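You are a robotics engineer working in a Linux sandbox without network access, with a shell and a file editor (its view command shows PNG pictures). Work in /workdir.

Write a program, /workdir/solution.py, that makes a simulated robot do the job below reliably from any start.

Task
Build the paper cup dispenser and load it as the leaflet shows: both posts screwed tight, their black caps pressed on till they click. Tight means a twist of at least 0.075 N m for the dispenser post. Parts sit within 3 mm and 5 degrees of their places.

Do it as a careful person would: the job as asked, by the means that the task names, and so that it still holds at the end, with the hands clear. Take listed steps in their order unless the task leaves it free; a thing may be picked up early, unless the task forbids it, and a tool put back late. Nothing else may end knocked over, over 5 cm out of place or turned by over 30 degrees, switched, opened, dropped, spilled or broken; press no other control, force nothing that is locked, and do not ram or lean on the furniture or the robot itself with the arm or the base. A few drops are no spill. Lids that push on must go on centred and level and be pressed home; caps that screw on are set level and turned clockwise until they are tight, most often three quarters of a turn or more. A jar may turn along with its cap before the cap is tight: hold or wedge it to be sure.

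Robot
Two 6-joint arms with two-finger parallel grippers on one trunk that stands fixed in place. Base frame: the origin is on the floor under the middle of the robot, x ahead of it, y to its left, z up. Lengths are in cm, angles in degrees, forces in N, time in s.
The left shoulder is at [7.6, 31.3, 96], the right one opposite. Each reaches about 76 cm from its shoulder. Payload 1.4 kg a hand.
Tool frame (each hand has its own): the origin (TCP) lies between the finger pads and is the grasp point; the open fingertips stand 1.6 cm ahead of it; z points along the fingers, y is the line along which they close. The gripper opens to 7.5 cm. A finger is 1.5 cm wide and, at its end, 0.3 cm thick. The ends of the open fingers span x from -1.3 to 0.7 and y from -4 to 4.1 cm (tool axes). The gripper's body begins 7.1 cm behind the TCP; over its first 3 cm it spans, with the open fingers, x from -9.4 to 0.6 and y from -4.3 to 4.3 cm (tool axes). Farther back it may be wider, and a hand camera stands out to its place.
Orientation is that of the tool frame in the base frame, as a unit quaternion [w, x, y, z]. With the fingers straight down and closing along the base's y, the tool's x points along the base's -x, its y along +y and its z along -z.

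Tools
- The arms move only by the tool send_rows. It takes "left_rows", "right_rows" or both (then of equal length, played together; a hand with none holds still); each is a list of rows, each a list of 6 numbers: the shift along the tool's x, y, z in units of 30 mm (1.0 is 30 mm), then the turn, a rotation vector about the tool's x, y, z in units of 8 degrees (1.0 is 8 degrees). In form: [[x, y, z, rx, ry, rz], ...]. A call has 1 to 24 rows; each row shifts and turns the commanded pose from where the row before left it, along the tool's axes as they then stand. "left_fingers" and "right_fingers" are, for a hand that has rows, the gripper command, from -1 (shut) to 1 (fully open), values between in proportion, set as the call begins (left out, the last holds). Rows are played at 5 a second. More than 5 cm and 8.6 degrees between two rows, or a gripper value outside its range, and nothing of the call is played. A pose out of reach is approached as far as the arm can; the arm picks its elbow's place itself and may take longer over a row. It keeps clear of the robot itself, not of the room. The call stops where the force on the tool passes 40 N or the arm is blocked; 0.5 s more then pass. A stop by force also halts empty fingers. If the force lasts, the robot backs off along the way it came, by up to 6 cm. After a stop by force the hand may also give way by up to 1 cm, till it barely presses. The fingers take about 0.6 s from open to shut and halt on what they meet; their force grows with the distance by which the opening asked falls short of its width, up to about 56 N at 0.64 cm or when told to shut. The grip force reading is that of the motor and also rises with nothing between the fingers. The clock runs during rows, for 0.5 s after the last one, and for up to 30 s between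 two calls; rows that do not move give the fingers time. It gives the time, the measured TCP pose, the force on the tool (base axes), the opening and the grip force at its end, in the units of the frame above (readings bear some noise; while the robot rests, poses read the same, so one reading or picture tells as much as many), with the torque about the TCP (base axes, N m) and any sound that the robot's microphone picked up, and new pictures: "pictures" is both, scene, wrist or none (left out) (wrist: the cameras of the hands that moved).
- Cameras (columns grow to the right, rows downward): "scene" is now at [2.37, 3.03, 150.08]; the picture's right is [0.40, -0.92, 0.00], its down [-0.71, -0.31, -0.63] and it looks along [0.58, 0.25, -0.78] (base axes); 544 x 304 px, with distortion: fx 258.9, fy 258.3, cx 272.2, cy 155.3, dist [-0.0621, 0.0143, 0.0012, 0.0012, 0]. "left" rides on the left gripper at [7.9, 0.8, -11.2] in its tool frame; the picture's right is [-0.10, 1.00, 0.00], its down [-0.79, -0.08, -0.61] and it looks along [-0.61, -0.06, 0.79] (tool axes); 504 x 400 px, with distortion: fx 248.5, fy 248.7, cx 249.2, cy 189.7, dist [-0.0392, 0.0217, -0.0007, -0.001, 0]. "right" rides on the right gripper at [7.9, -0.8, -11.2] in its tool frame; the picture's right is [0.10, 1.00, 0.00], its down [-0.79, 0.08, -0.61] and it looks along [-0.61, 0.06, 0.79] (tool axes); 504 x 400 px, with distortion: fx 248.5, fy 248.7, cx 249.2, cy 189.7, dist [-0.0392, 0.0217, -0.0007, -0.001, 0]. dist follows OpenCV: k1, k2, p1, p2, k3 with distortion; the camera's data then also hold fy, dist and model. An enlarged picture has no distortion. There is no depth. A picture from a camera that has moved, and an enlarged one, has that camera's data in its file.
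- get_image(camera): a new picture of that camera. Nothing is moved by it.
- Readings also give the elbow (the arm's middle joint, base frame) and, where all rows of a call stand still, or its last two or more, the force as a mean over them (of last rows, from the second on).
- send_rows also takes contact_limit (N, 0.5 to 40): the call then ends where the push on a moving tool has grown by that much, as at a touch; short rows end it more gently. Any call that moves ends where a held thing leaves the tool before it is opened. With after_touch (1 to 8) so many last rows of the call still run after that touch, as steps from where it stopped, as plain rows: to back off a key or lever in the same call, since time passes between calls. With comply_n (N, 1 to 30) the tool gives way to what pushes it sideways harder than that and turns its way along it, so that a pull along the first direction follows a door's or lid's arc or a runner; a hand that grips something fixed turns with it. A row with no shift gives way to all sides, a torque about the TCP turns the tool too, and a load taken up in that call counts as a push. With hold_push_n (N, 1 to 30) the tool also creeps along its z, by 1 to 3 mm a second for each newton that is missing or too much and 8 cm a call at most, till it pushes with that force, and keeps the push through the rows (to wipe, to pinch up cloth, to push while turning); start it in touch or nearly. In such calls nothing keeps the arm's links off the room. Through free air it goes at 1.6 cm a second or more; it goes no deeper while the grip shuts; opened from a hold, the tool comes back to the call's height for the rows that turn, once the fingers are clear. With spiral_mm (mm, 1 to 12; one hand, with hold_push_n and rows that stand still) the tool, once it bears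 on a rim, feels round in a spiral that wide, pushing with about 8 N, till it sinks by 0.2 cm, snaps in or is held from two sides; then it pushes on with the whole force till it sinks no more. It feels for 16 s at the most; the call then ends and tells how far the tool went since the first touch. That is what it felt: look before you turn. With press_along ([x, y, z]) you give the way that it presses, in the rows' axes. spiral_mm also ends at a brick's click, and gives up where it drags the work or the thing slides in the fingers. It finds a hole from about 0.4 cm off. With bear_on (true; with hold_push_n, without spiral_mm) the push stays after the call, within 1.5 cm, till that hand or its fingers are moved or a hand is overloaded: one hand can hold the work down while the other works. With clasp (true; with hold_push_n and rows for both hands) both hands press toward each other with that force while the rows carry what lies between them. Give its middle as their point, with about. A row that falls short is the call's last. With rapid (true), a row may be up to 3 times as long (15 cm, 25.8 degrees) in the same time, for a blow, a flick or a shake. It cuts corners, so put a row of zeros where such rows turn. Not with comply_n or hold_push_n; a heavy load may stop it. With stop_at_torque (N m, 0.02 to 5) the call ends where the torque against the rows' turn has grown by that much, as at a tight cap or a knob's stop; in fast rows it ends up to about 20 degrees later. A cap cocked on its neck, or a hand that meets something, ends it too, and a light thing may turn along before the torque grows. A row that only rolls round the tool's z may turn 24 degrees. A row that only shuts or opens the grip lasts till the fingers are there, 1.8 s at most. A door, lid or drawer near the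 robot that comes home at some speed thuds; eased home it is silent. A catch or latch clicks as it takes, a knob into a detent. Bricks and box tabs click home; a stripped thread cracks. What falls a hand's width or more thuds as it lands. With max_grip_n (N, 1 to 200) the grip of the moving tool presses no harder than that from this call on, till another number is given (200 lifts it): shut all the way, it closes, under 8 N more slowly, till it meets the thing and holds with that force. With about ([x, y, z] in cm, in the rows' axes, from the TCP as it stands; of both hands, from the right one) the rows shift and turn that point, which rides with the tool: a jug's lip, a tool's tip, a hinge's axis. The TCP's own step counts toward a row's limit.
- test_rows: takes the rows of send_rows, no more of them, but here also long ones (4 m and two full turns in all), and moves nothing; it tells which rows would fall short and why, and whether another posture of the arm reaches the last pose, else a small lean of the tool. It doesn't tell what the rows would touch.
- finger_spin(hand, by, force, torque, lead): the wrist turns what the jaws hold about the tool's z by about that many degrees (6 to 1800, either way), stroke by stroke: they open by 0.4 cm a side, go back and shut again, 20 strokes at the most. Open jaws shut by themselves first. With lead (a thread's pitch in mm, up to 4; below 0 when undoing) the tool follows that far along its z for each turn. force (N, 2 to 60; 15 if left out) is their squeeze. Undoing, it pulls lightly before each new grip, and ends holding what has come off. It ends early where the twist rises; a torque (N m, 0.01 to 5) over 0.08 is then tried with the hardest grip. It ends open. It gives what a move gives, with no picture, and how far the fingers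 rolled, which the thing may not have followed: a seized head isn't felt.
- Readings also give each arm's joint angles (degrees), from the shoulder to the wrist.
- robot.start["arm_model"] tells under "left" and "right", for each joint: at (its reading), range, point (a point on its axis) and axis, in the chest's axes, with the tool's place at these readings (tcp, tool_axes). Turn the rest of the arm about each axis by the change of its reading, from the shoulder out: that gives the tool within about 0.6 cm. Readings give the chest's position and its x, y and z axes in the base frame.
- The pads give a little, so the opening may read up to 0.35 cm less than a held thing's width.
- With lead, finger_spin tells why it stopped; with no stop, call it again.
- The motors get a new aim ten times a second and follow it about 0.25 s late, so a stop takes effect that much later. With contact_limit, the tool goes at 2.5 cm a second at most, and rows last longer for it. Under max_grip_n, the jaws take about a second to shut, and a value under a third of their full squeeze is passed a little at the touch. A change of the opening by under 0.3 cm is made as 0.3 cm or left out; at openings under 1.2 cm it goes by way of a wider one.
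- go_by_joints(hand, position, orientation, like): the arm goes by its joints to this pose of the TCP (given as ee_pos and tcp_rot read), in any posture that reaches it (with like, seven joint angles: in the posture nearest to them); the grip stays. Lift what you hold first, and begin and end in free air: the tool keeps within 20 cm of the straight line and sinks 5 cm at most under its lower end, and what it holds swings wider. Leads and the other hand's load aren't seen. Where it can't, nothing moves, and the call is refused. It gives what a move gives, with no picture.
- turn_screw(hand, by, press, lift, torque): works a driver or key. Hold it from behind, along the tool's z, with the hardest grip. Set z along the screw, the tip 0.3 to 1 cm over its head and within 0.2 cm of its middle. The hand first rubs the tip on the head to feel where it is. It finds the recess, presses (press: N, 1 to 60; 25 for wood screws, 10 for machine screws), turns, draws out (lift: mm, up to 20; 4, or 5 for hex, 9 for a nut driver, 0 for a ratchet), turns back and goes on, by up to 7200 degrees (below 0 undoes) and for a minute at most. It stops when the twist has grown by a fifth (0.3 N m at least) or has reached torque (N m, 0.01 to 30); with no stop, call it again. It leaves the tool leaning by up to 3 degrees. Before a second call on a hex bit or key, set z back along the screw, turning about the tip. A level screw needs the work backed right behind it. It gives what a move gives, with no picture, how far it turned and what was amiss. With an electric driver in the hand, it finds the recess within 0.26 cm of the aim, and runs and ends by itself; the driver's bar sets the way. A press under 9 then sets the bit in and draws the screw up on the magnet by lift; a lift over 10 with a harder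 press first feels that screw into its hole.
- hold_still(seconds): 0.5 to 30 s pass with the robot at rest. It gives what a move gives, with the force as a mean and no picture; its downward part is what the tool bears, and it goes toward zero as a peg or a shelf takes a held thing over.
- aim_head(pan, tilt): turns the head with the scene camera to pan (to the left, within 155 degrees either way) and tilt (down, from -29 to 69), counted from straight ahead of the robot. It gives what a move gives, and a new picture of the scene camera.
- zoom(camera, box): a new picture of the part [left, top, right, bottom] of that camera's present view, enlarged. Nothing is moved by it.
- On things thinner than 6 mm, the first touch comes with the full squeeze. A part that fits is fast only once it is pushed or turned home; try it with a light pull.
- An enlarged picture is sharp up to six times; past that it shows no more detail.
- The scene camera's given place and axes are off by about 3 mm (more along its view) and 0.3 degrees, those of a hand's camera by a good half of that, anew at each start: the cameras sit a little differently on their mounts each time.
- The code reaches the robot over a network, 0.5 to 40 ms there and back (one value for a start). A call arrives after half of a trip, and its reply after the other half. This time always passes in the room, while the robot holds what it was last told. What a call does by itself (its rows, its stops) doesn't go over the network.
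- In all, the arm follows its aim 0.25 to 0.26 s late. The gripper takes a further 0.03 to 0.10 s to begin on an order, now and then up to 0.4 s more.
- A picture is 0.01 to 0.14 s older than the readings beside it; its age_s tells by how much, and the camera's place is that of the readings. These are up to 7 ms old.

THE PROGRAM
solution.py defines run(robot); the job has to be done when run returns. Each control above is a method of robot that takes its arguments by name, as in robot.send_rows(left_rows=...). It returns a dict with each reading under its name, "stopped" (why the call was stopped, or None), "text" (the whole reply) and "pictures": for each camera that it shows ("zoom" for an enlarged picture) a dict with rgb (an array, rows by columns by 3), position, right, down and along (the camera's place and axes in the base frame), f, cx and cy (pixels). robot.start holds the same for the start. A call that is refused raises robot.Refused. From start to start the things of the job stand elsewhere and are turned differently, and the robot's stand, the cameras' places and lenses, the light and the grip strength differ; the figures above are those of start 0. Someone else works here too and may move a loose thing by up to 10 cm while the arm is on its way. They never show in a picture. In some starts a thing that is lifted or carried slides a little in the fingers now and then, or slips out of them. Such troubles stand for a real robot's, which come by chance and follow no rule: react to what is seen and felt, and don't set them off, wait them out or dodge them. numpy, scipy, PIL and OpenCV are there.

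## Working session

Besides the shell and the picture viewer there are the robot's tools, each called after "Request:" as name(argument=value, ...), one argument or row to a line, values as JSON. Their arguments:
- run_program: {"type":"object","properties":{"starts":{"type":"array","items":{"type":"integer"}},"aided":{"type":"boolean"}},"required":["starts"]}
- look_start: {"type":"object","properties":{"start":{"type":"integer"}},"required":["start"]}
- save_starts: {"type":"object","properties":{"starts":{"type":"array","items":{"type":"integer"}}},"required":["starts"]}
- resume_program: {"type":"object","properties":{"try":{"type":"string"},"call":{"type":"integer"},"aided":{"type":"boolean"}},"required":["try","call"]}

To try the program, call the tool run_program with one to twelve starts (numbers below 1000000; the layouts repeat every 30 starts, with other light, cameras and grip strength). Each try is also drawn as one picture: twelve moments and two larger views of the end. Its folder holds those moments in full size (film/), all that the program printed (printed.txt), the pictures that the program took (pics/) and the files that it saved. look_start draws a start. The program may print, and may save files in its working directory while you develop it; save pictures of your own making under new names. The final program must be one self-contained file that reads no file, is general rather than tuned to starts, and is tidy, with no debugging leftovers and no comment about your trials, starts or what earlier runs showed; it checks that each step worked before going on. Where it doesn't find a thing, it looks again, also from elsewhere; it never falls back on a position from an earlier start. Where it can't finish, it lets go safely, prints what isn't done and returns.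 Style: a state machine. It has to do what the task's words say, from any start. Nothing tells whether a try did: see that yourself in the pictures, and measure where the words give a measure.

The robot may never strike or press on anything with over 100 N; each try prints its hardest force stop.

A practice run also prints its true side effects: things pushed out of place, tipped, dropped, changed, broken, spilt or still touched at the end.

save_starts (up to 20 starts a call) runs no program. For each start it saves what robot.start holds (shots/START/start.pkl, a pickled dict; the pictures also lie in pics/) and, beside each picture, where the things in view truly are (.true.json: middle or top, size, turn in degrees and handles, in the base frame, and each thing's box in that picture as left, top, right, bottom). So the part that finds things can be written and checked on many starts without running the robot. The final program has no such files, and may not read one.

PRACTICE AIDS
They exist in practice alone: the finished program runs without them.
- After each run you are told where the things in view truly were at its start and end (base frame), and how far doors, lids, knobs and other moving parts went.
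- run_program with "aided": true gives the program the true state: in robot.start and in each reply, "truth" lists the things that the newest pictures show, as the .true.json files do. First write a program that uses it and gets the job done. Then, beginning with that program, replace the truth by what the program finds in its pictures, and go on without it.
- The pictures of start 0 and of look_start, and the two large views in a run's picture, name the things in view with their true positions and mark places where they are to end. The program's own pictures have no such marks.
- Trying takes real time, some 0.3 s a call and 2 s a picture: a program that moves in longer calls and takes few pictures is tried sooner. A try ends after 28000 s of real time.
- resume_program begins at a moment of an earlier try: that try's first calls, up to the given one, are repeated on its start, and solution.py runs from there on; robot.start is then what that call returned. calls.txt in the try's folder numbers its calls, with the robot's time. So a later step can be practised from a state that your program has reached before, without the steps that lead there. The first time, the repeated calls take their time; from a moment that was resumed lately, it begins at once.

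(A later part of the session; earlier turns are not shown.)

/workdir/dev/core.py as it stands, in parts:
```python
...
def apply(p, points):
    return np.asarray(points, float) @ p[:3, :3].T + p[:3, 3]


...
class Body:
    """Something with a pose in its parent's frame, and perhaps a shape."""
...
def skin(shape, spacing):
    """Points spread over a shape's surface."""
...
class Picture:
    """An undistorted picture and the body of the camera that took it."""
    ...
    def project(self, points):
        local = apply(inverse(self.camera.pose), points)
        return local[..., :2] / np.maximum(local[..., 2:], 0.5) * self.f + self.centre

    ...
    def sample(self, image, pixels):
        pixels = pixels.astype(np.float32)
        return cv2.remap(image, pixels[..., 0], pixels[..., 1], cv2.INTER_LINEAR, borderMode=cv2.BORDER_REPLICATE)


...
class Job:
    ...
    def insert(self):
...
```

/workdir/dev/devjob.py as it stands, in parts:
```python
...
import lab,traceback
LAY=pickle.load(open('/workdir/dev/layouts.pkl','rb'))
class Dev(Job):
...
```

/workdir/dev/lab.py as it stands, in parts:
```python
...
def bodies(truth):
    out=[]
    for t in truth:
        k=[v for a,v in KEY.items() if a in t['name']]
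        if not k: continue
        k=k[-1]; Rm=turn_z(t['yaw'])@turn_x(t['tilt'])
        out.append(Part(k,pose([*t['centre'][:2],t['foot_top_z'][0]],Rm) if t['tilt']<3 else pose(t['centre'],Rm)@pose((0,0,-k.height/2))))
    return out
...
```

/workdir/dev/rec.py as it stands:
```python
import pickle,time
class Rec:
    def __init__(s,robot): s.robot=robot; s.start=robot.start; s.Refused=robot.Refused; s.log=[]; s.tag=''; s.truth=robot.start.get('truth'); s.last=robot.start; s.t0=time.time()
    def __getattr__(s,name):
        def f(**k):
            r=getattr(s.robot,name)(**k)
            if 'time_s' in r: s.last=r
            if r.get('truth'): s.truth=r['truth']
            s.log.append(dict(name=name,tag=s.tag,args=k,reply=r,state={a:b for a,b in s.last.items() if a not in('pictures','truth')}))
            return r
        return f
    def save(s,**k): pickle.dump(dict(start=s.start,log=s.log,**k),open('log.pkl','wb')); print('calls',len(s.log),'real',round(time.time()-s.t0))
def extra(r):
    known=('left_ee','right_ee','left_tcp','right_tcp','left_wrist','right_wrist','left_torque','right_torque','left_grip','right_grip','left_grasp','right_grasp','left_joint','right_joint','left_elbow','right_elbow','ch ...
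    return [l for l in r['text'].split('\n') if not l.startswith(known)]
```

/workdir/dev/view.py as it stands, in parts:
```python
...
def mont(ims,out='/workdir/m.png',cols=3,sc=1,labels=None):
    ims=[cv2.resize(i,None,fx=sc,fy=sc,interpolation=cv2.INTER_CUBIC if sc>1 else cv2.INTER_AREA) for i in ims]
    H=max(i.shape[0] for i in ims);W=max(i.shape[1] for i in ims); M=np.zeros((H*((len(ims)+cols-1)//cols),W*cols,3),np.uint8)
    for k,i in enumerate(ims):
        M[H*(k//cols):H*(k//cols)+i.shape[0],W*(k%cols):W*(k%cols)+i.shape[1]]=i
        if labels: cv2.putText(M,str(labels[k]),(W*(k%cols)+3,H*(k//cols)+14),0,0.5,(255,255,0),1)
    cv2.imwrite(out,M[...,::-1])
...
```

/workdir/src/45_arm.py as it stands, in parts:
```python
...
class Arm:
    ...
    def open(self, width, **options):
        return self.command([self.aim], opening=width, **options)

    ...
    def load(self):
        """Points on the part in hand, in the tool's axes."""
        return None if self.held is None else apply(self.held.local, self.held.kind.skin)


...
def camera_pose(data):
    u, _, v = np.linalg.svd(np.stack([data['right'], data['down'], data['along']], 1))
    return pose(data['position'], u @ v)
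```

```bash
cd /workdir; grep -v "stops so far: [0-9]'\]$" runs/020_start47/printed.txt | sed "s/'stops so far: [0-9]'//" | cut -c1-175 | head -150
```

```text
[579 836s] SLIDE
[579 836s]    feed True off [-0.    0.02 18.83] lean 1.5 lag [-0.23  0.74  0.06  0.06  0.16  0.21]
[582 838s]    feed False off [-0.01  0.08 18.54] lean 0.7 lag [-0.39  1.61  1.15 -1.15  0.39  0.41]
[582 838s] PRESS
[583 841s]    press [] off [-0.02  0.06 18.53] lean 0.8 lag [-0.19  1.78  0.87 -0.9   0.09  0.11]
[583 841s] 6 N [-3.1  2.8  5.3] 1.57
[585 841s]   look ['lz', 'rz'] 0.59/65 moved [-0.08  0.06  0.21] 1.5 off [-0.09 -0.01 18.73] lean 0.9 yaw 0.0 true-est [ 0.1  -0.05 -0.2 ] tilt 2 z0 18.5
[586 844s]    ! ['heard: snap']
[586 844s]    press ['heard: snap'] off [-0.1  -0.01 18.67] lean 1.0 lag [-0.24  1.62  0.87 -0.92  0.11  0.1 ]
[586 844s] 10 N [-2.7  2.8  3.2] 1.57
[588 844s]   look ['lz', 'rz'] 0.69/60 moved [ 0.07 -0.09 -0.09] 0.7 off [ 0.    0.04 18.58] lean 0.6 yaw 0.0 true-est [ 0.02  0.01 -0.15] tilt 2 z0 18.4
[589 847s]    press [] off [ 0.02  0.04 18.6 ] lean 0.6 lag [-0.2   1.58  0.98 -0.99  0.03 -0.  ]
[589 847s] 14 N [ 2.  -1.7  7.3] 1.57
[591 847s]   look ['lz', 'rz'] 0.69/61 moved [-0.01  0.01 -0.02] 0.2 off [ 0.01  0.03 18.59] lean 0.8 yaw 0.0 true-est [ 0.02  0.02 -0.15] tilt 1 z0 18.4
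[592 850s]    press [] off [-0.04  0.1  18.57] lean 0.7 lag [-0.31  1.6   0.89 -0.89  0.02  0.1 ]
[592 850s] 18 N [-2.   0.8  4.8] 1.57
[594 850s]   look ['lz', 'rz'] 0.73/58 moved [-0.03 -0.03  0.03] 0.6 off [-0.02  0.06 18.59] lean 0.2 yaw 0.0 true-est [ 0.01 -0.03 -0.16] tilt 1 z0 18.4
[595 853s]    press [] off [ 0.05  0.02 18.6 ] lean 0.3 lag [-0.18  1.4   1.12 -1.06 -0.01 -0.09]
[595 853s] 22 N [-3.1  0.7  3.8] 1.57
[597 853s]   look ['lz', 'rz'] 0.69/62 moved [ 0.    0.04 -0.02] 1.2 off [ 0.01  0.03 18.58] lean 1.4 yaw 0.0 true-est [ 0.01  0.02 -0.14] tilt 1 z0 18.4
[598 857s]    press [] off [-0.01  0.05 18.48] lean 1.1 lag [-0.18  1.77  0.48 -0.38 -0.1  -0.09]
[598 857s] 26 N [-2.3  2.1  5.3] 1.57
[600 857s]   look ['lz', 'rz'] 0.70/57 moved [-0.01 -0.02  0.08] 1.1 off [ 0.    0.04 18.56] lean 2.2 yaw 0.0 true-est [-0.    0.02 -0.12] tilt 0 z0 18.4
[601 860s]    press [] off [ 0.03  0.04 18.58] lean 2.3 lag [-0.17  1.62  0.72 -0.57 -0.1  -0.19]
[601 860s] 30 N [-2.3  1.3  4.9] 1.57
[603 860s]   look ['lz', 'rz'] 0.70/57 moved [-0.02  0.02 -0.  ] 0.3 off [ 0.    0.03 18.58] lean 2.1 yaw 0.0 true-est [ 0.01  0.03 -0.15] tilt 0 z0 18.4
[604 864s]    press [] off [ 0.03  0.   18.57] lean 2.1 lag [-0.24  1.49  0.86 -0.71  0.11 -0.2 ]
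[604 864s] 34 N [-4.   2.8  3.8] 1.57
[606 864s]   look ['lz', 'rz'] 0.70/62 moved [0.01 0.04 0.02] 0.3 off [-0.01  0.02 18.6 ] lean 2.2 yaw 0.0 true-est [ 0.02  0.02 -0.16] tilt 0 z0 18.4
[606 864s] RELEASE
[608 867s] INSPECT
[610 867s]   look ['lz', 'sz'] 0.75/152 moved [-0.02  0.03  0.23] 0.4 off [-0.03  0.   18.63] lean 0.5 yaw 0.0 true-est [ 0.08 -0.02 -0.2 ] tilt 0 z0 18.4
[610 867s] CHOOSE
[613 875s] PICK cap right w 1.7 at [-0.07  0.    2.11] tilt 14 cost 1.4
[617 880s]   look ['r', 'rz'] 0.69/186 moved [-0.    0.01  0.01] 0.0 true-est [ 0.06  0.11 -0.05] tilt 0 z0 0.0
[619 881s]   look ['rz'] 0.67/144 moved [-0.  0.  0.] 0.0 true-est [ 0.06  0.1  -0.05] tilt 0 z0 0.0
[622 884s]    settle True [-0.04 -0.06 -0.01]
[625 886s]   look ['rz'] 0.70/74 moved [ 0.13 -0.15 -0.07] 1.1 true-est [-0.01  0.15 -0.01] tilt 0 z0 3.0
[625 886s] CARRY opening 1.57
[627 890s]   look ['r'] 0.55/18 moved [ 0.11  0.09 -0.08] 0.7 off [-0.25  0.1  21.8 ] lean 0.3 yaw 0.0 true-est [ 0.02 -0.01 -0.05] tilt 1 z0 21.7
[629 890s]   look ['rz', 'sz'] 0.64/54 moved [-0.02  0.03  0.05] 0.4 off [-0.28  0.09 21.85] lean 0.3 yaw 0.0 true-est [ 0.04 -0.04 -0.1 ] tilt 1 z0 21.7
[632 895s]   look ['l'] 0.00/0 moved [ 0. -0. -0.] 0.0 off [-0.31  0.1  21.87] lean 0.4 yaw 0.0 true-est [ 0.04  0.03 -0.12] tilt 1 z0 21.7
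[632 895s] ALIGN
[635 896s]   look ['rz', 'lz'] 0.66/53 moved [-0.01  0.   -0.06] 0.3 off [-0.11 -0.11 20.16] lean 0.6 yaw 0.0 true-est [-0.03 -0.03 -0.01] tilt 1 z0 20.0
[638 899s]    settle True off [ 0.    0.   20.34] lean 0.3 lag [-0.12 -0.73  0.64 -0.2  -0.15 -0.3 ]
[640 899s]   look ['rz', 'lz'] 0.65/53 moved [0.05 0.03 0.04] 0.2 off [-0.01  0.05 20.38] lean 0.2 yaw 0.0 true-est [ 0.    0.02 -0.13] tilt 1 z0 20.2
[643 902s]    settle True off [ 0.01  0.   20.1 ] lean 0.4 lag [-0.15  0.53  0.04  0.41 -0.06 -0.46]
[645 902s]   look ['rz', 'lz'] 0.67/53 moved [-0.   -0.03  0.02] 0.1 off [ 0.04 -0.01 20.11] lean 0.4 yaw 0.0 true-est [-0.05 -0.02 -0.06] tilt 1 z0 20.0
[651 908s]    settle False off [-0.04  0.03 20.12] lean 0.3 lag [-0.13  0.51  0.24  0.2  -0.06 -0.1 ]
[651 908s] INSERT
[657 913s]    feed True off [-0.02  0.06 19.08] lean 1.1 lag [-0.2   1.27 -0.66  0.41  0.05  0.1 ]
[657 913s]    feed True off [-0.02  0.06 19.08] lean 1.1 lag [-0.2   1.27 -0.66  0.41  0.05  0.1 ]
[659 913s]   look ['rz', 'lz'] 0.63/54 moved [ 0.02 -0.03  0.01] 0.3 off [ 0.02  0.07 19.09] lean 1.2 yaw 0.0 true-est [-0.04  0.02 -0.14] tilt 0 z0 18.9
[659 913s] SLIDE
[660 915s]    feed True off [-0.03  0.03 18.72] lean 0.2 lag [-0.12 -0.61  0.48 -0.22  0.25  0.3 ]
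[663 918s]    feed False off [-0.06  0.04 18.61] lean 0.8 lag [-0.01  1.38  1.64 -1.41  0.26  0.25]
[663 918s] PRESS
[664 920s]    press [] off [-0.05  0.04 18.57] lean 1.1 lag [ 0.08  1.76  0.88 -0.76  0.25  0.25]
[664 920s] 6 N [-2.3 -1.2  4.7] 1.57
[666 920s]   look ['rz', 'lz'] 0.65/53 moved [ 0.08 -0.01  0.08] 0.5 off [-0.02  0.12 18.65] lean 0.9 yaw 0.0 true-est [-0.05  0.   -0.1 ] tilt 3 z0 18.5
[667 923s]    ! ['heard: snap']
[667 923s]    press ['heard: snap'] off [-0.02  0.08 18.59] lean 0.8 lag [-0.05  1.61  0.97 -0.94  0.28  0.24]
[667 923s] 10 N [5.4 4.  8.1] 1.57
[669 923s]   look ['rz', 'lz'] 0.50/35 moved [ 0.03  0.05 -0.09] 0.4 off [-0.06  0.11 18.5 ] lean 0.6 yaw 0.0 true-est [-0.05 -0.04 -0.05] tilt 2 z0 18.4
[670 926s]    press [] off [-0.07  0.1  18.45] lean 0.7 lag [ 0.04  1.7   0.71 -0.69  0.17  0.25]
[670 926s] 14 N [-5.6 -4.   3.3] 1.57
[672 926s]   look ['rz', 'lz'] 0.51/36 moved [0.04 0.02 0.02] 0.2 off [-0.08  0.15 18.47] lean 0.7 yaw 0.0 true-est [-0.09 -0.07 -0.02] tilt 2 z0 18.4
[673 930s]    press [] off [-0.09  0.14 18.46] lean 0.7 lag [ 0.02  1.74  0.62 -0.61  0.17  0.25]
[673 930s] 18 N [-5.7 -4.7  2.1] 1.57
[675 930s]   look ['rz', 'lz'] 0.55/35 moved [ 0.04 -0.01 -0.  ] 0.7 off [-0.07  0.18 18.46] lean 0.6 yaw 0.0 true-est [-0.11 -0.07 -0.01] tilt 2 z0 18.4
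[676 933s]    press [] off [-0.05  0.23 18.5 ] lean 0.2 lag [ 0.25  1.03  1.9  -1.62  0.08  0.05]
[676 933s] 22 N [-7.2 -5.   1.3] 1.57
[678 933s]   look ['rz', 'lz'] 0.53/37 moved [-0.01  0.01 -0.05] 0.1 off [-0.07  0.22 18.46] lean 0.3 yaw 0.0 true-est [-0.15 -0.07 -0.01] tilt 1 z0 18.4
[679 936s]    press [] off [-0.1   0.22 18.42] lean 0.8 lag [ 0.13  1.75  0.64 -0.49  0.07  0.05]
[679 936s] 26 N [-2.5 -2.3  4.3] 1.57
[681 936s]   look ['rz', 'lz'] 0.49/35 moved [ 0.05  0.02 -0.02] 0.8 off [-0.11  0.28 18.41] lean 1.0 yaw 0.0 true-est [-0.2  -0.11  0.04] tilt 1 z0 18.4
[682 938s]    ! [, 'stopped in row 8 (right hand): the arm was blocked; the commanded pose is now the measured one']
[682 938s]    press [, 'stopped in row 8 (right hand): the arm was blocked; the commanded pose is now the measured one'] off [-0.04  0.28 18.41] lean 0.8 lag [ 0.03 -0.09  0.1
[682 938s] 30 N [0.3 0.9 3.4] 1.57
[684 938s]   look ['rz', 'lz'] 0.53/36 moved [-0.02  0.06 -0.01] 0.3 off [-0.11  0.27 18.4 ] lean 1.0 yaw 0.0 true-est [-0.2  -0.21  0.05] tilt 1 z0 18.4
[685 940s]    ! [, 'stopped in row 7 (right hand): the arm was blocked; the commanded pose is now the measured one']
[685 940s]    press [, 'stopped in row 7 (right hand): the arm was blocked; the commanded pose is now the measured one'] off [-0.11  0.28 18.37] lean 1.0 lag [ 0.03 -0.09  0.1
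[685 940s] 34 N [ 0.9 -0.6  3.2] 1.57
[687 940s]   look ['rz', 'lz'] 0.58/36 moved [-0.04 -0.01  0.08] 0.7 off [-0.11  0.24 18.45] lean 1.6 yaw 0.0 true-est [-0.16 -0.09 -0.01] tilt 1 z0 18.4
[687 940s] RELEASE
[689 943s] INSPECT
[691 943s]   look ['rz', 'sz'] 0.69/152 moved [ 0.01 -0.02  0.24] 0.6 off [ 0.02  0.01 18.64] lean 0.5 yaw 0.0 true-est [ 0.03  0.06 -0.19] tilt 0 z0 18.4
[691 943s] CHOOSE
[694 951s] PICK cups right w 4.84 at [ 0.  0. 10.] tilt 35 cost 0.2
[698 956s]   look ['r', 'rz'] 0.66/289 moved [-0.  0.  0.] 0.0 true-est [-0.02  0.05 -0.02] tilt 0 z0 0.8
[700 957s]   look ['rz'] 0.66/199 moved [ 0.  0. -0.] 0.0 true-est [-0.02  0.05 -0.02] tilt 0 z0 0.8
[702 959s]    settle True [-0.06  0.01  0.05]
[705 962s]   look ['rz'] 0.61/167 moved [ 0.2   0.01 -0.05] 0.6 true-est [-0.24  0.05 -0.05] tilt 0 z0 3.5
[705 962s] CARRY opening 4.68
[707 965s]   look ['r'] 0.64/98 moved [-0.1  -0.06  0.02] 1.3 off [ 0.25 -0.59 21.27] lean 2.1 yaw 0.0 true-est [-0.06 -0.12 -0.03] tilt 1 z0 21.1
[709 965s]   look ['rz', 'sz'] 0.61/195 moved [-0.04 -0.08  0.16] 0.1 off [ 0.32 -0.63 21.44] lean 2.1 yaw 0.0 true-est [-0.02 -0.05 -0.19] tilt 1 z0 21.1
[712 971s]   look ['l'] 0.59/36 moved [-0. -0. -0.] 0.1 off [ 0.3  -0.65 21.41] lean 2.0 yaw 0.0 true-est [ 0.    0.04 -0.26] tilt 1 z0 21.0
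[712 971s] ALIGN
[715 972s]   look ['rz', 'lz'] 0.52/211 moved [ 0.06  0.01 -0.14] 0.3 off [-0.14  0.06 20.29] lean 0.3 yaw 0.0 true-est [-0.03 -0.04 -0.15] tilt 1 z0 20.0
[719 976s]    settle True off [ 0.01 -0.01 19.89] lean 0.5 lag [-0.08  0.62 -0.15  0.2   0.27 -0.3 ]
[721 976s]   look ['rz', 'lz'] 0.50/241 moved [0.03 0.06 0.05] 0.1 off [-0.04  0.03 19.93] lean 0.4 yaw 0.0 true-est [-0.08 -0.13 -0.19] tilt 1 z0 19.7
[721 976s]    settle True off [-0.04  0.03 19.93] lean 0.4 lag [-0.08  0.62 -0.15  0.2   0.27 -0.3 ]
[721 976s] INSERT
[726 980s]    feed True off [ 0.03  0.03 18.98] lean 1.4 lag [-0.08  0.98 -0.43 -0.26  0.27 -0.07]
[732 986s]    feed False off [-0.43  0.86 15.25] lean 2.0 lag [-0.04  1.    1.16  0.63  0.33  0.25]
[733 991s]    wiggle [] off [-0.6   1.19 15.05] lean 2.8 lag [ 0.01  1.06  0.3   2.18  0.15 -0.06]
[734 992s]    feed False off [-0.65  1.26 15.01] lean 2.9 lag [-0.    1.08  1.09  1.55 -0.27 -0.5 ]
[735 997s]    wiggle [] off [ 0.05  0.33 13.86] lean 0.5 lag [ 0.15  0.44  0.48  0.21  0.24 -0.1 ]
[735 997s]    feed True off [ 0.05  0.33 13.86] lean 0.5 lag [ 0.15  0.44  0.48  0.21  0.24 -0.1 ]
[737 997s]   look ['rz', 'lz'] 0.29/228 moved [0.19 0.05 0.16] 1.6 off [ 0.05  0.53 14.02] lean 2.1 yaw 0.0 true-est [-0.25 -0.24 -0.28] tilt 2 z0 13.5
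[737 997s] SLIDE
[743 1003s]    feed False off [-0.22  0.51 11.52] lean 1.3 lag [ 0.19  1.15  1.05 -0.16  0.37 -0.42]
[744 1008s]    wiggle [] off [-0.22  0.63 11.49] lean 1.6 lag [ 0.11  1.22  0.76  0.32  0.57 -0.42]
[744 1008s]    feed False off [-0.22  0.63 11.49] lean 1.6 lag [ 0.11  1.22  0.76  0.32  0.57 -0.42]
[745 1013s]    wiggle [] off [-0.21  0.62 11.47] lean 1.5 lag [ 0.08  1.18  0.8   0.26  0.67 -0.32]
[745 1013s]    feed True off [-0.21  0.62 11.47] lean 1.5 lag [ 0.08  1.18  0.8   0.26  0.67 -0.32]
[745 1013s]    feed True off [-0.21  0.62 11.47] lean 1.5 lag [ 0.08  1.18  0.8   0.26  0.67 -0.32]
[745 1013s] RELEASE
[747 1016s] INSPECT
[749 1016s]   look ['rz', 'sz'] 0.46/157 moved [ 0.01 -0.02  0.29] 0.3 off [ 0.01 -0.    5.59] lean 0.4 yaw 0.0 true-est [ 0.05  0.08 -0.14] tilt 0 z0 5.4
[749 1016s] CHOOSE
[752 1024s] PICK lid right w 1.7 at [-0.18  0.    3.29] tilt 21 cost 0.4
[756 1029s]   look ['r', 'rz'] 0.60/305 moved [ 0. -0. -0.] 0.0 true-est [0.01 0.06 0.01] tilt 0 z0 0.8
[758 1030s]   look ['rz'] 0.57/216 moved [-0.  0.  0.] 0.0 true-est [0.01 0.06 0.  ] tilt 0 z0 0.8
[759 1031s]    settle True [-0.04  0.    0.03]
[762 1034s]   look ['rz'] 0.56/203 moved [ 0.21 -0.02  0.08] 0.4 true-est [ 0.03  0.07 -0.05] tilt 1 z0 3.9
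[762 1034s] CARRY opening 1.65
[764 1037s]   look ['r'] 0.59/72 moved [ 0.02  0.03 -0.04] 0.2 off [ 0.04  0.07 21.49] lean 0.3 yaw 0.0 true-est [-0.01 -0.02  0.05] tilt 0 z0 21.4
[766 1037s]   look ['rz', 'sz'] 0.52/244 moved [-0.02 -0.02  0.07] 0.6 off [ 0.07  0.05 21.56] lean 0.6 yaw 0.0 true-est [-0.   -0.01 -0.02] tilt 0 z0 21.4
[769 1042s]   look ['l'] 0.51/44 moved [-0.01 -0.01  0.02] 0.1 off [ 0.03  0.03 21.62] lean 0.6 yaw 0.0 true-est [ 0.03 -0.04 -0.07] tilt 0 z0 21.4
[769 1042s] ALIGN
[772 1043s]   look ['rz', 'lz'] 0.55/328 moved [ 0.    0.   -0.02] 0.2 off [ 0.11 -0.09 19.77] lean 1.2 yaw 0.0 true-est [ 0.02  0.05 -0.13] tilt 1 z0 19.5
[778 1049s]    settle False off [ 0.03 -0.06 19.57] lean 0.6 lag [ 0.11  0.7  -1.52  0.53  0.01 -0.39]
[780 1049s]   look ['rz', 'lz'] 0.53/327 moved [0.02 0.02 0.05] 0.2 off [ 0.01 -0.03 19.62] lean 0.6 yaw 0.0 true-est [ 0.    0.06 -0.08] tilt 1 z0 19.4
[786 1055s]    settle False off [-0.08  0.19 20.41] lean 1.0 lag [ 0.07 -0.48 -1.06 -0.2   0.03  0.1 ]
[788 1055s]   look ['rz', 'lz'] 0.49/331 moved [-0.   -0.01 -0.02] 0.2 off [-0.08  0.18 20.39] lean 0.9 yaw 0.0 true-est [ 0.04  0.03 -0.15] tilt 1 z0 20.1
[794 1061s]    settle False off [ 0.07 -0.08 20.03] lean 0.9 lag [-0.19 -0.69 -0.53 -0.16  0.14 -0.3 ]
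[794 1061s] INSERT
[799 1066s]    feed True off [-0.03  0.07 19.08] lean 1.4 lag [-0.26  0.3  -0.24 -0.48  0.24  0.32]
[799 1066s]    feed True off [-0.03  0.07 19.08] lean 1.4 lag [-0.26  0.3  -0.24 -0.48  0.24  0.32]
[801 1066s]   look ['rz', 'lz'] 0.63/317 moved [-0.06  0.03 -0.01] 0.4 off [-0.07  0.03 19.07] lean 1.3 yaw 0.0 true-est [-0.05  0.05 -0.13] tilt 1 z0 18.8
[801 1066s] SLIDE
[801 1066s]    feed True off [-0.07  0.03 19.07] lean 1.3 lag [-0.26  0.3  -0.24 -0.48  0.24  0.32]
[803 1068s]    feed False off [-0.13 -0.04 19.01] lean 0.9 lag [-0.3   0.35  0.66 -0.58 -0.35  0.47]
[803 1068s] PRESS
[804 1071s]    press [] off [-0.14  0.03 18.99] lean 1.4 lag [-0.24  0.83 -0.3   0.37 -0.46  0.37]
[804 1071s] 6 N [4.9 5.5 5.8] 1.65
[806 1071s]   look ['rz', 'lz'] 0.59/321 moved [-0.02 -0.07  0.05] 1.3 off [-0.08 -0.   19.04] lean 0.2 yaw 0.0 true-est [-0.   -0.01 -0.1 ] tilt 1 z0 18.8
[807 1074s]    press [] off [-0.09  0.01 19.08] lean 0.2 lag [-0.29  0.46  0.38 -0.2  -0.44  0.37]
[807 1074s] 10 N [2.7 2.9 3.6] 1.65
```

View /workdir/runs/020_start47/film.png

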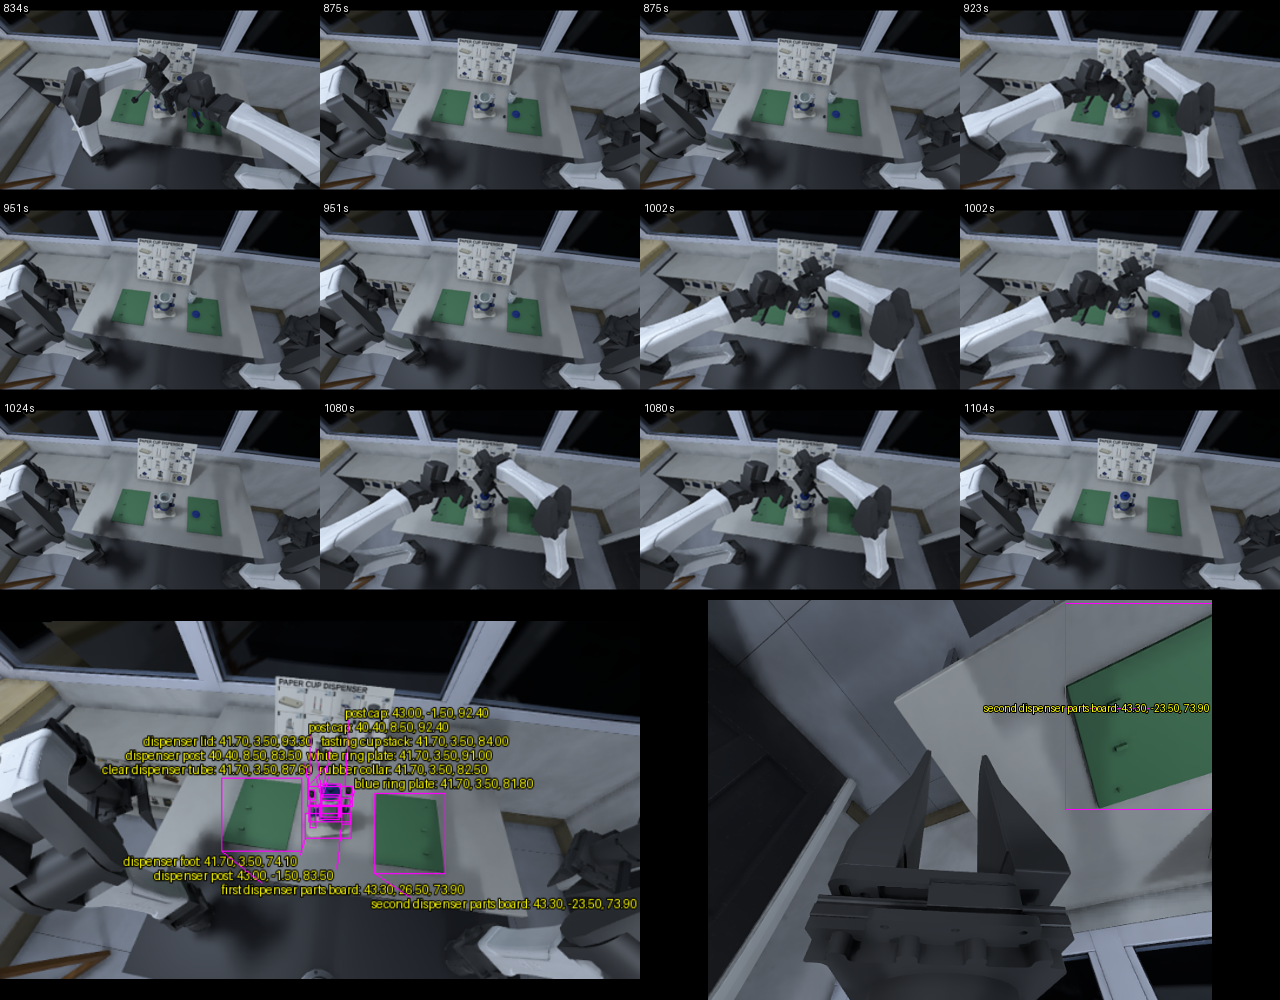

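```bash
cd /workdir && cat > t3.py <<'E'
import sys; sys.path.insert(0,'dev')
from lab import *
def pano(run):
    L=pickle.load(open(f'runs/{run}/log.pkl','rb')); Z=[e['reply']['pictures']['zoom'] for e in L['log'] if e['name']=='zoom']
    f=860.; tiles=Z[:6]; lo=np.min([(-np.array([z['cx'],z['cy']]))/z['f'] for z in tiles],0); hi=np.max([(np.array(z['rgb'].shape[1::-1])-[z['cx'],z['cy']])/z['f'] for z in tiles],0)
    size=((hi-lo)*f).astype(int); c=-lo*f; out=np.zeros((size[1],size[0],3),np.uint8)
    for z in Z[6:7]+tiles:
        s=f/z['f']; M=np.array([[s,0,c[0]-0.5-s*(z['cx']-0.5)],[0,s,c[1]-0.5-s*(z['cy']-0.5)]])
        cv2.warpAffine(z['rgb'],M,tuple(size),out,cv2.INTER_LINEAR,cv2.BORDER_TRANSPARENT)
    return dict(rgb=out,f=f,cx=c[0],cy=c[1]),camera_pose(Z[0]),L
if __name__=='__main__':
    ims=[]
    for s in range(30,42):
        d,cam,L=pano(f'017_start{s}'); ims.append((255*(d['rgb']/255.)**0.75).astype(np.uint8)); print(s,d['rgb'].shape,L['start']['head pan, tilt'],np.median(d['rgb'].reshape(-1,3),0))
    mont(ims[:6],cols=2,sc=0.68,out='m0.png'); mont(ims[6:],cols=2,sc=0.68,out='m1.png')
E
python t3.py
```

```text
30 (869, 1507, 3) [27.9, 51.3] [ 85. 100. 107.]
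31 (555, 1348, 3) [3.4, 57.9] [ 96. 106. 115.]
32 (780, 1438, 3) [18.2, 62.1] [ 92. 105. 115.]
33 (534, 1342, 3) [-1.8, 57.0] [100. 107. 114.]
34 (658, 1485, 3) [-8.1, 50.6] [ 97. 106. 114.]
35 (653, 1415, 3) [9.5, 55.3] [ 98. 106. 114.]
36 (776, 1450, 3) [17.9, 59.3] [106. 114. 126.]
37 (560, 1357, 3) [3.7, 56.8] [ 94. 103. 114.]
38 (517, 1333, 3) [0.7, 56.0] [130. 137. 150.]
39 (736, 1445, 3) [18.8, 52.6] [ 98.  98. 102.]
40 (570, 1357, 3) [4.4, 58.2] [136. 147. 159.]
41 (656, 1401, 3) [10.1, 57.9] [ 89. 101. 110.]
```

View /workdir/m0.png

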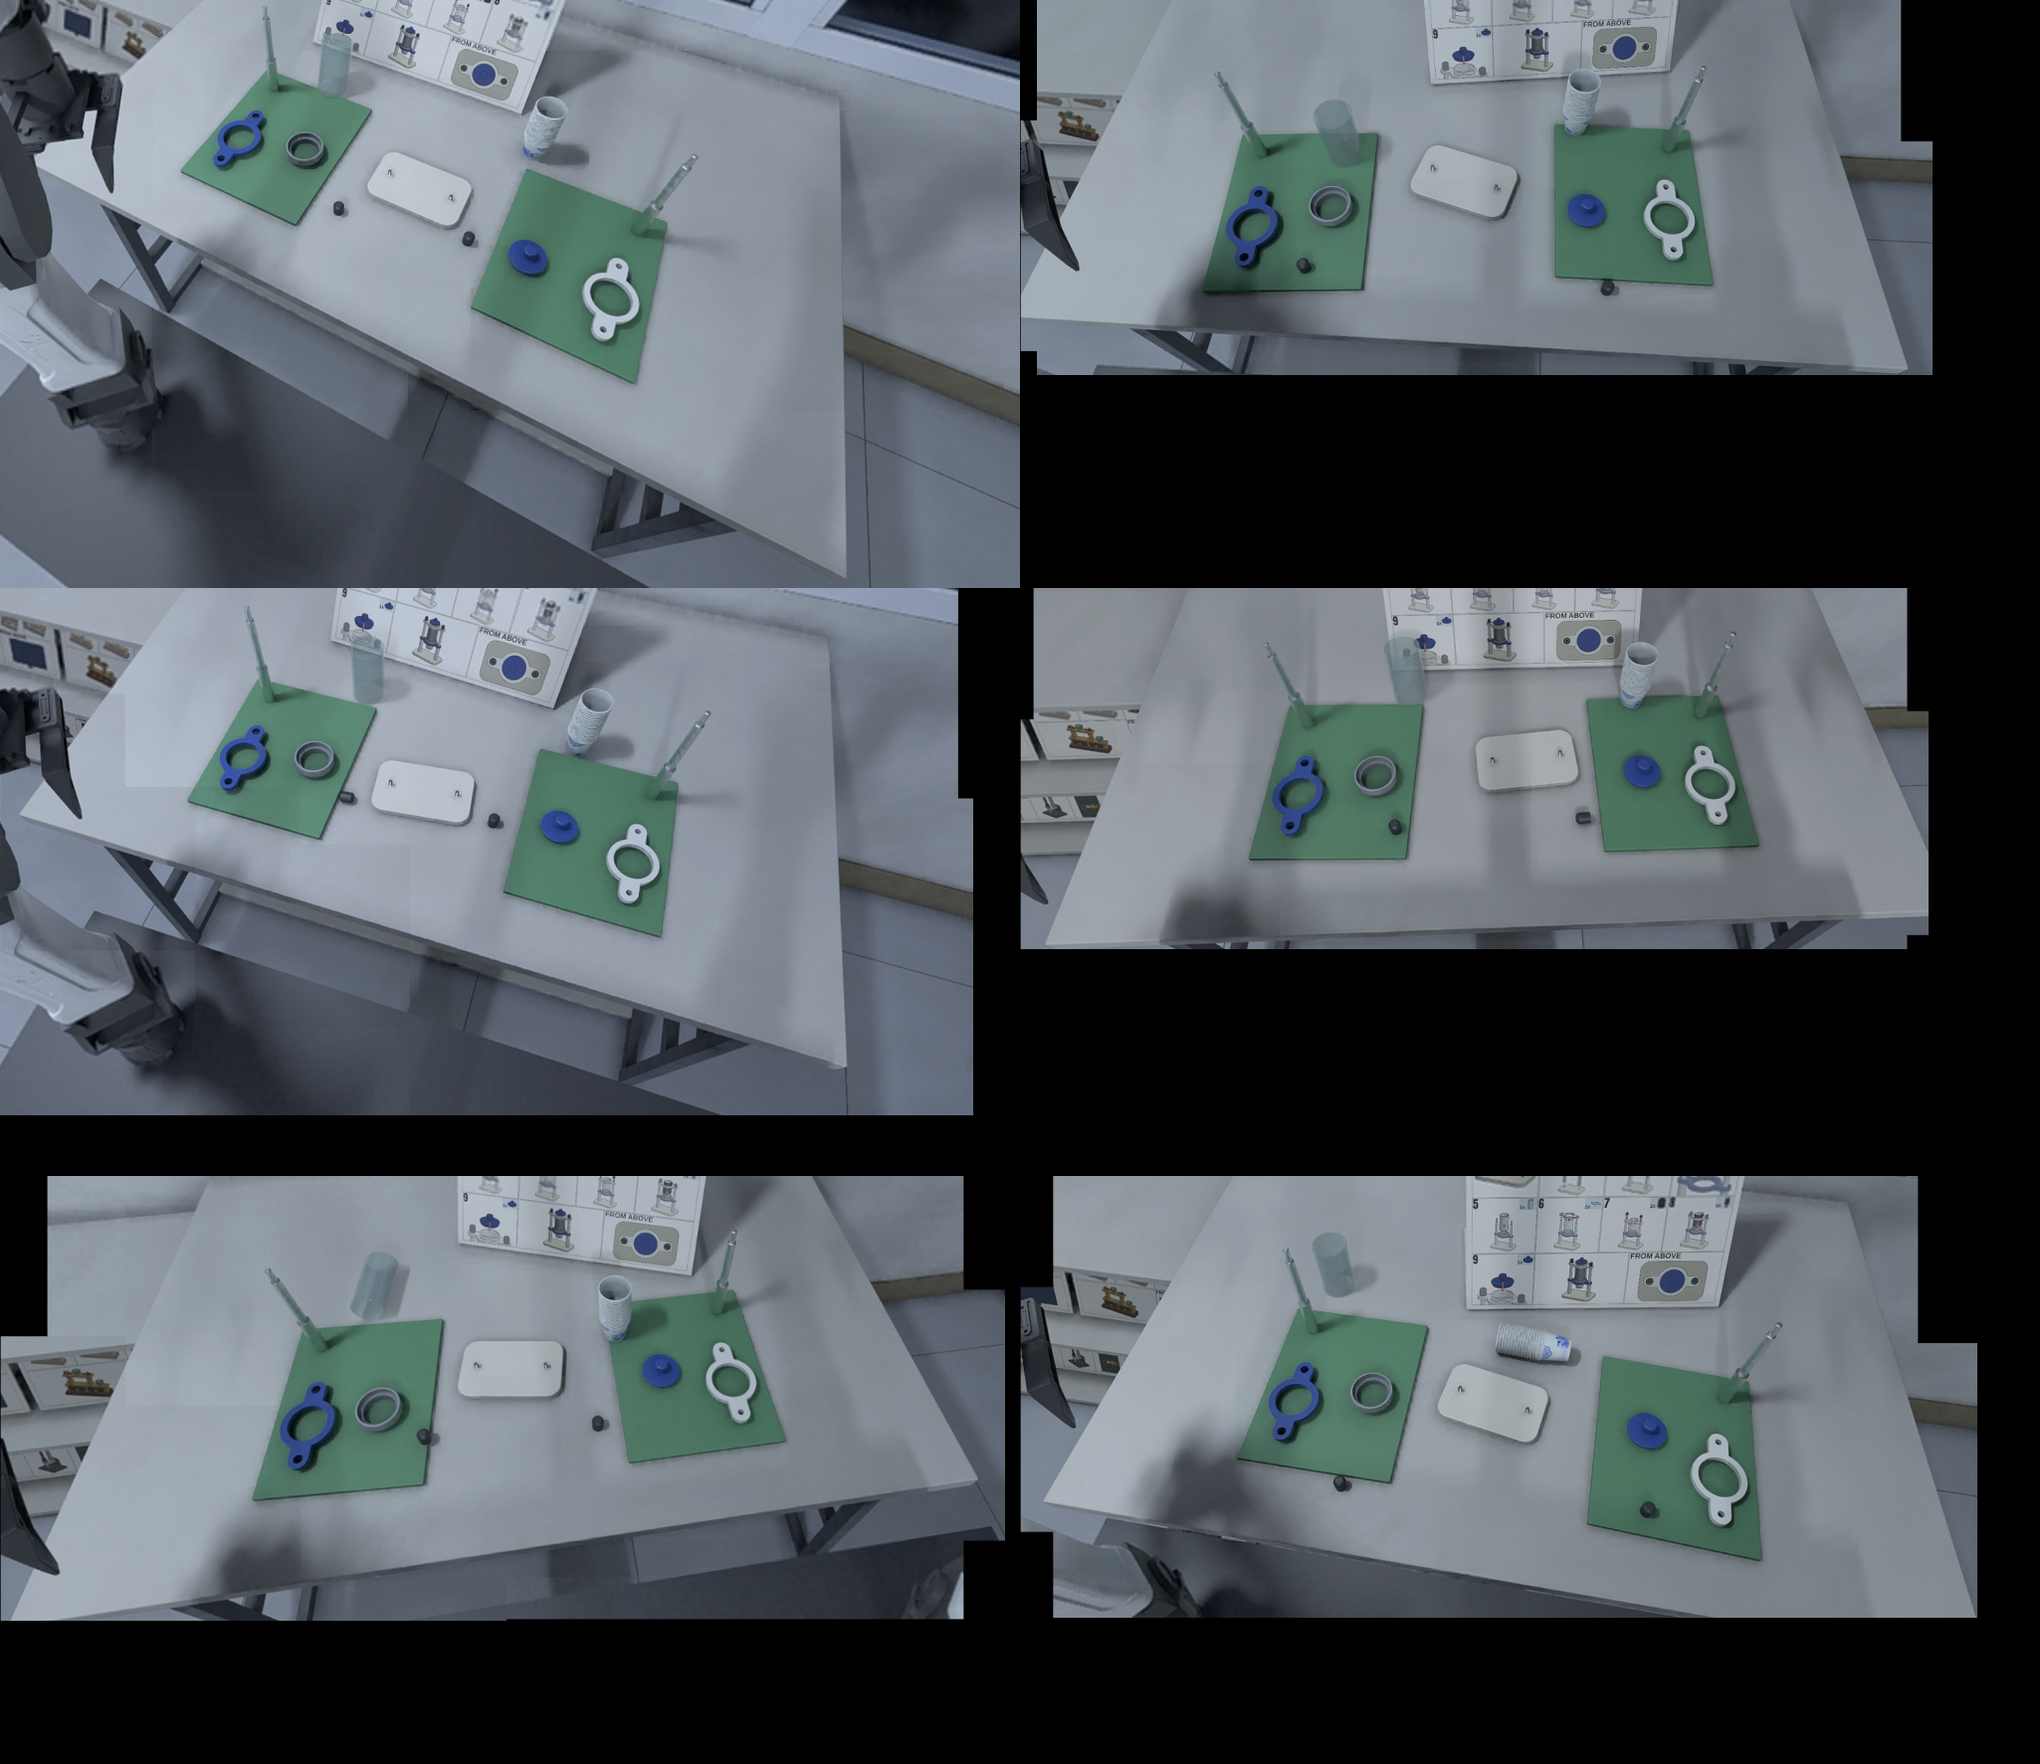

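View /workdir/m1.png

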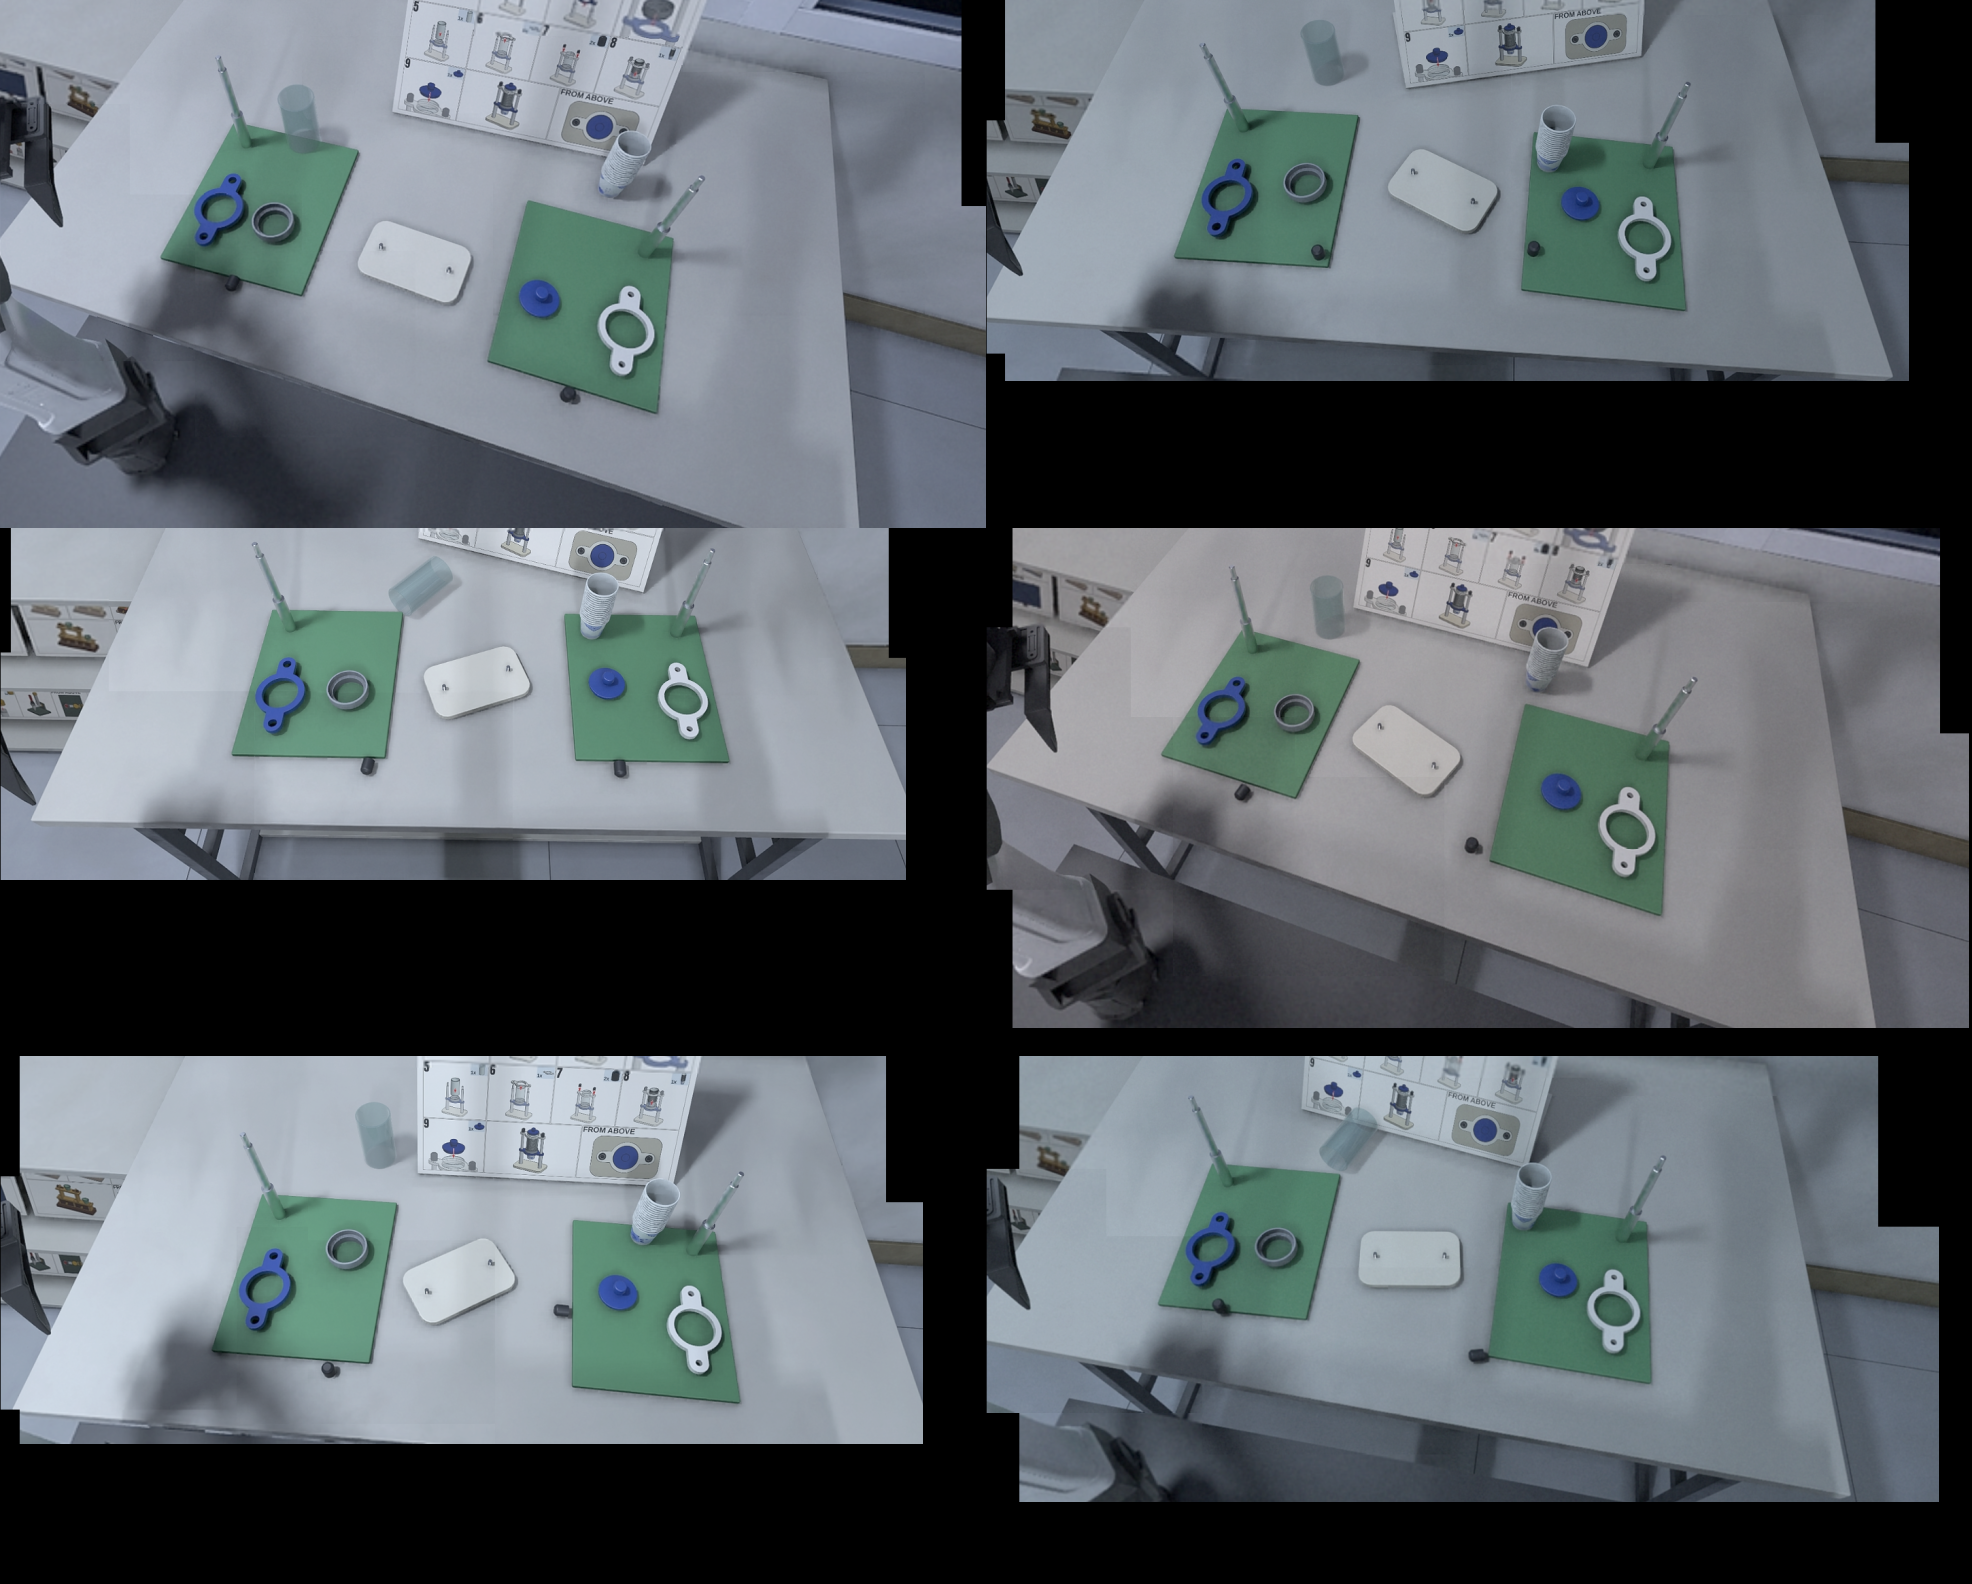

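```bash
cd /workdir && cat > t4.py <<'E'
from t3 import *
LAY=pickle.load(open('dev/layouts.pkl','rb'))
def feats(rgb,ref):
    l=np.log((cv2.GaussianBlur(rgb.astype(np.float32),(0,0),1.2)+4)/(ref+4))
    return np.stack([l.mean(2),l[...,1]-l[...,0],l[...,2]-l[...,1]],-1)
out=collections.defaultdict(list); ims=[]
for s in range(30,42):
    d,cam,L=pano(f'017_start{s}'); P=Picture(d,Body('c',cam)); B=bodies(L['log'][-1]['reply']['truth'])
    g=np.array([(x,y,73) for x in range(30,70) for y in range(-45,45)],float); px=P.sample(P.rgb,P.project(g)[None])[0].astype(float)
    ok=np.abs(np.log((px[:,1]+4)/(px[:,0]+4)))<0.3; ref=np.median(px[ok],0); F=feats(P.rgb,ref)
    out['table'].append(P.sample(F,P.project(g[ok])[None])[0])
    for b in B:
        if b.kind.skin is None: pts=np.array([(x,y,b.shape[0].high[2]) for x in np.linspace(-.9,.9,9)*b.shape[0].high[0] for y in np.linspace(-.8,.8,9)*b.shape[0].high[1]])
        else: pts=skin(b.shape,0.4) if b.kind is CAP else b.kind.skin
        pts=apply(b.pose,pts); out[b.name].append(P.sample(F,P.project(pts)[None])[0])
    if s in(33,36,39): ims+= [np.repeat(np.clip(128+F[...,k:k+1]*sc,0,255).astype(np.uint8),3,2)[:,200:1200][60:560] for k,sc in((0,120),(1,700),(2,700))]
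for k,v in out.items():
    print('%-12s'%k,'|'.join(str(np.percentile(np.vstack(v)[:,c],[10,30,50,70,90])) for c in range(3)))
mont(ims,cols=3,sc=0.66)
E
python t4.py
```

```text
table        [-0.22 -0.09 -0.    0.07  0.15]|[-0.01 -0.   -0.    0.    0.01]|[-0.02 -0.01 -0.    0.    0.01]
foot         [0.13 0.22 0.27 0.29 0.31]|[-0.02 -0.02 -0.02 -0.01 -0.01]|[-0.05 -0.04 -0.04 -0.04 -0.03]
blue plate   [-1.61 -0.98 -0.73 -0.66 -0.6 ]|[0.32 0.35 0.39 0.42 0.6 ]|[-0.17  0.32  0.61  0.7   0.75]
collar       [-1.22 -0.8  -0.59 -0.43 -0.26]|[0.06 0.09 0.13 0.23 0.4 ]|[-0.24 -0.09  0.    0.04  0.07]
tube         [-0.37 -0.28 -0.21 -0.14  0.  ]|[0.01 0.06 0.09 0.12 0.15]|[-0.02 -0.01 -0.    0.    0.01]
white plate  [-0.78 -0.23  0.11  0.24  0.28]|[0.   0.01 0.03 0.11 0.4 ]|[-0.24 -0.06 -0.    0.01  0.02]
cups         [-0.54 -0.27 -0.09  0.03  0.13]|[0.01 0.03 0.04 0.05 0.1 ]|[-0.    0.01  0.01  0.02  0.04]
lid          [-1.1  -0.94 -0.87 -0.8  -0.71]|[0.38 0.42 0.44 0.46 0.49]|[-0.18  0.4   0.73  0.79  0.82]
post         [-0.8  -0.63 -0.44 -0.25 -0.03]|[0.   0.05 0.16 0.4  0.49]|[-0.31 -0.24 -0.07 -0.01  0.01]
cap          [-1.51 -1.23 -1.04 -0.77 -0.24]|[-0.    0.02  0.04  0.06  0.34]|[-0.16 -0.    0.03  0.07  0.09]
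board        [-0.86 -0.6  -0.5  -0.44 -0.4 ]|[0.36 0.42 0.44 0.45 0.48]|[-0.31 -0.29 -0.28 -0.26  0.06]
```

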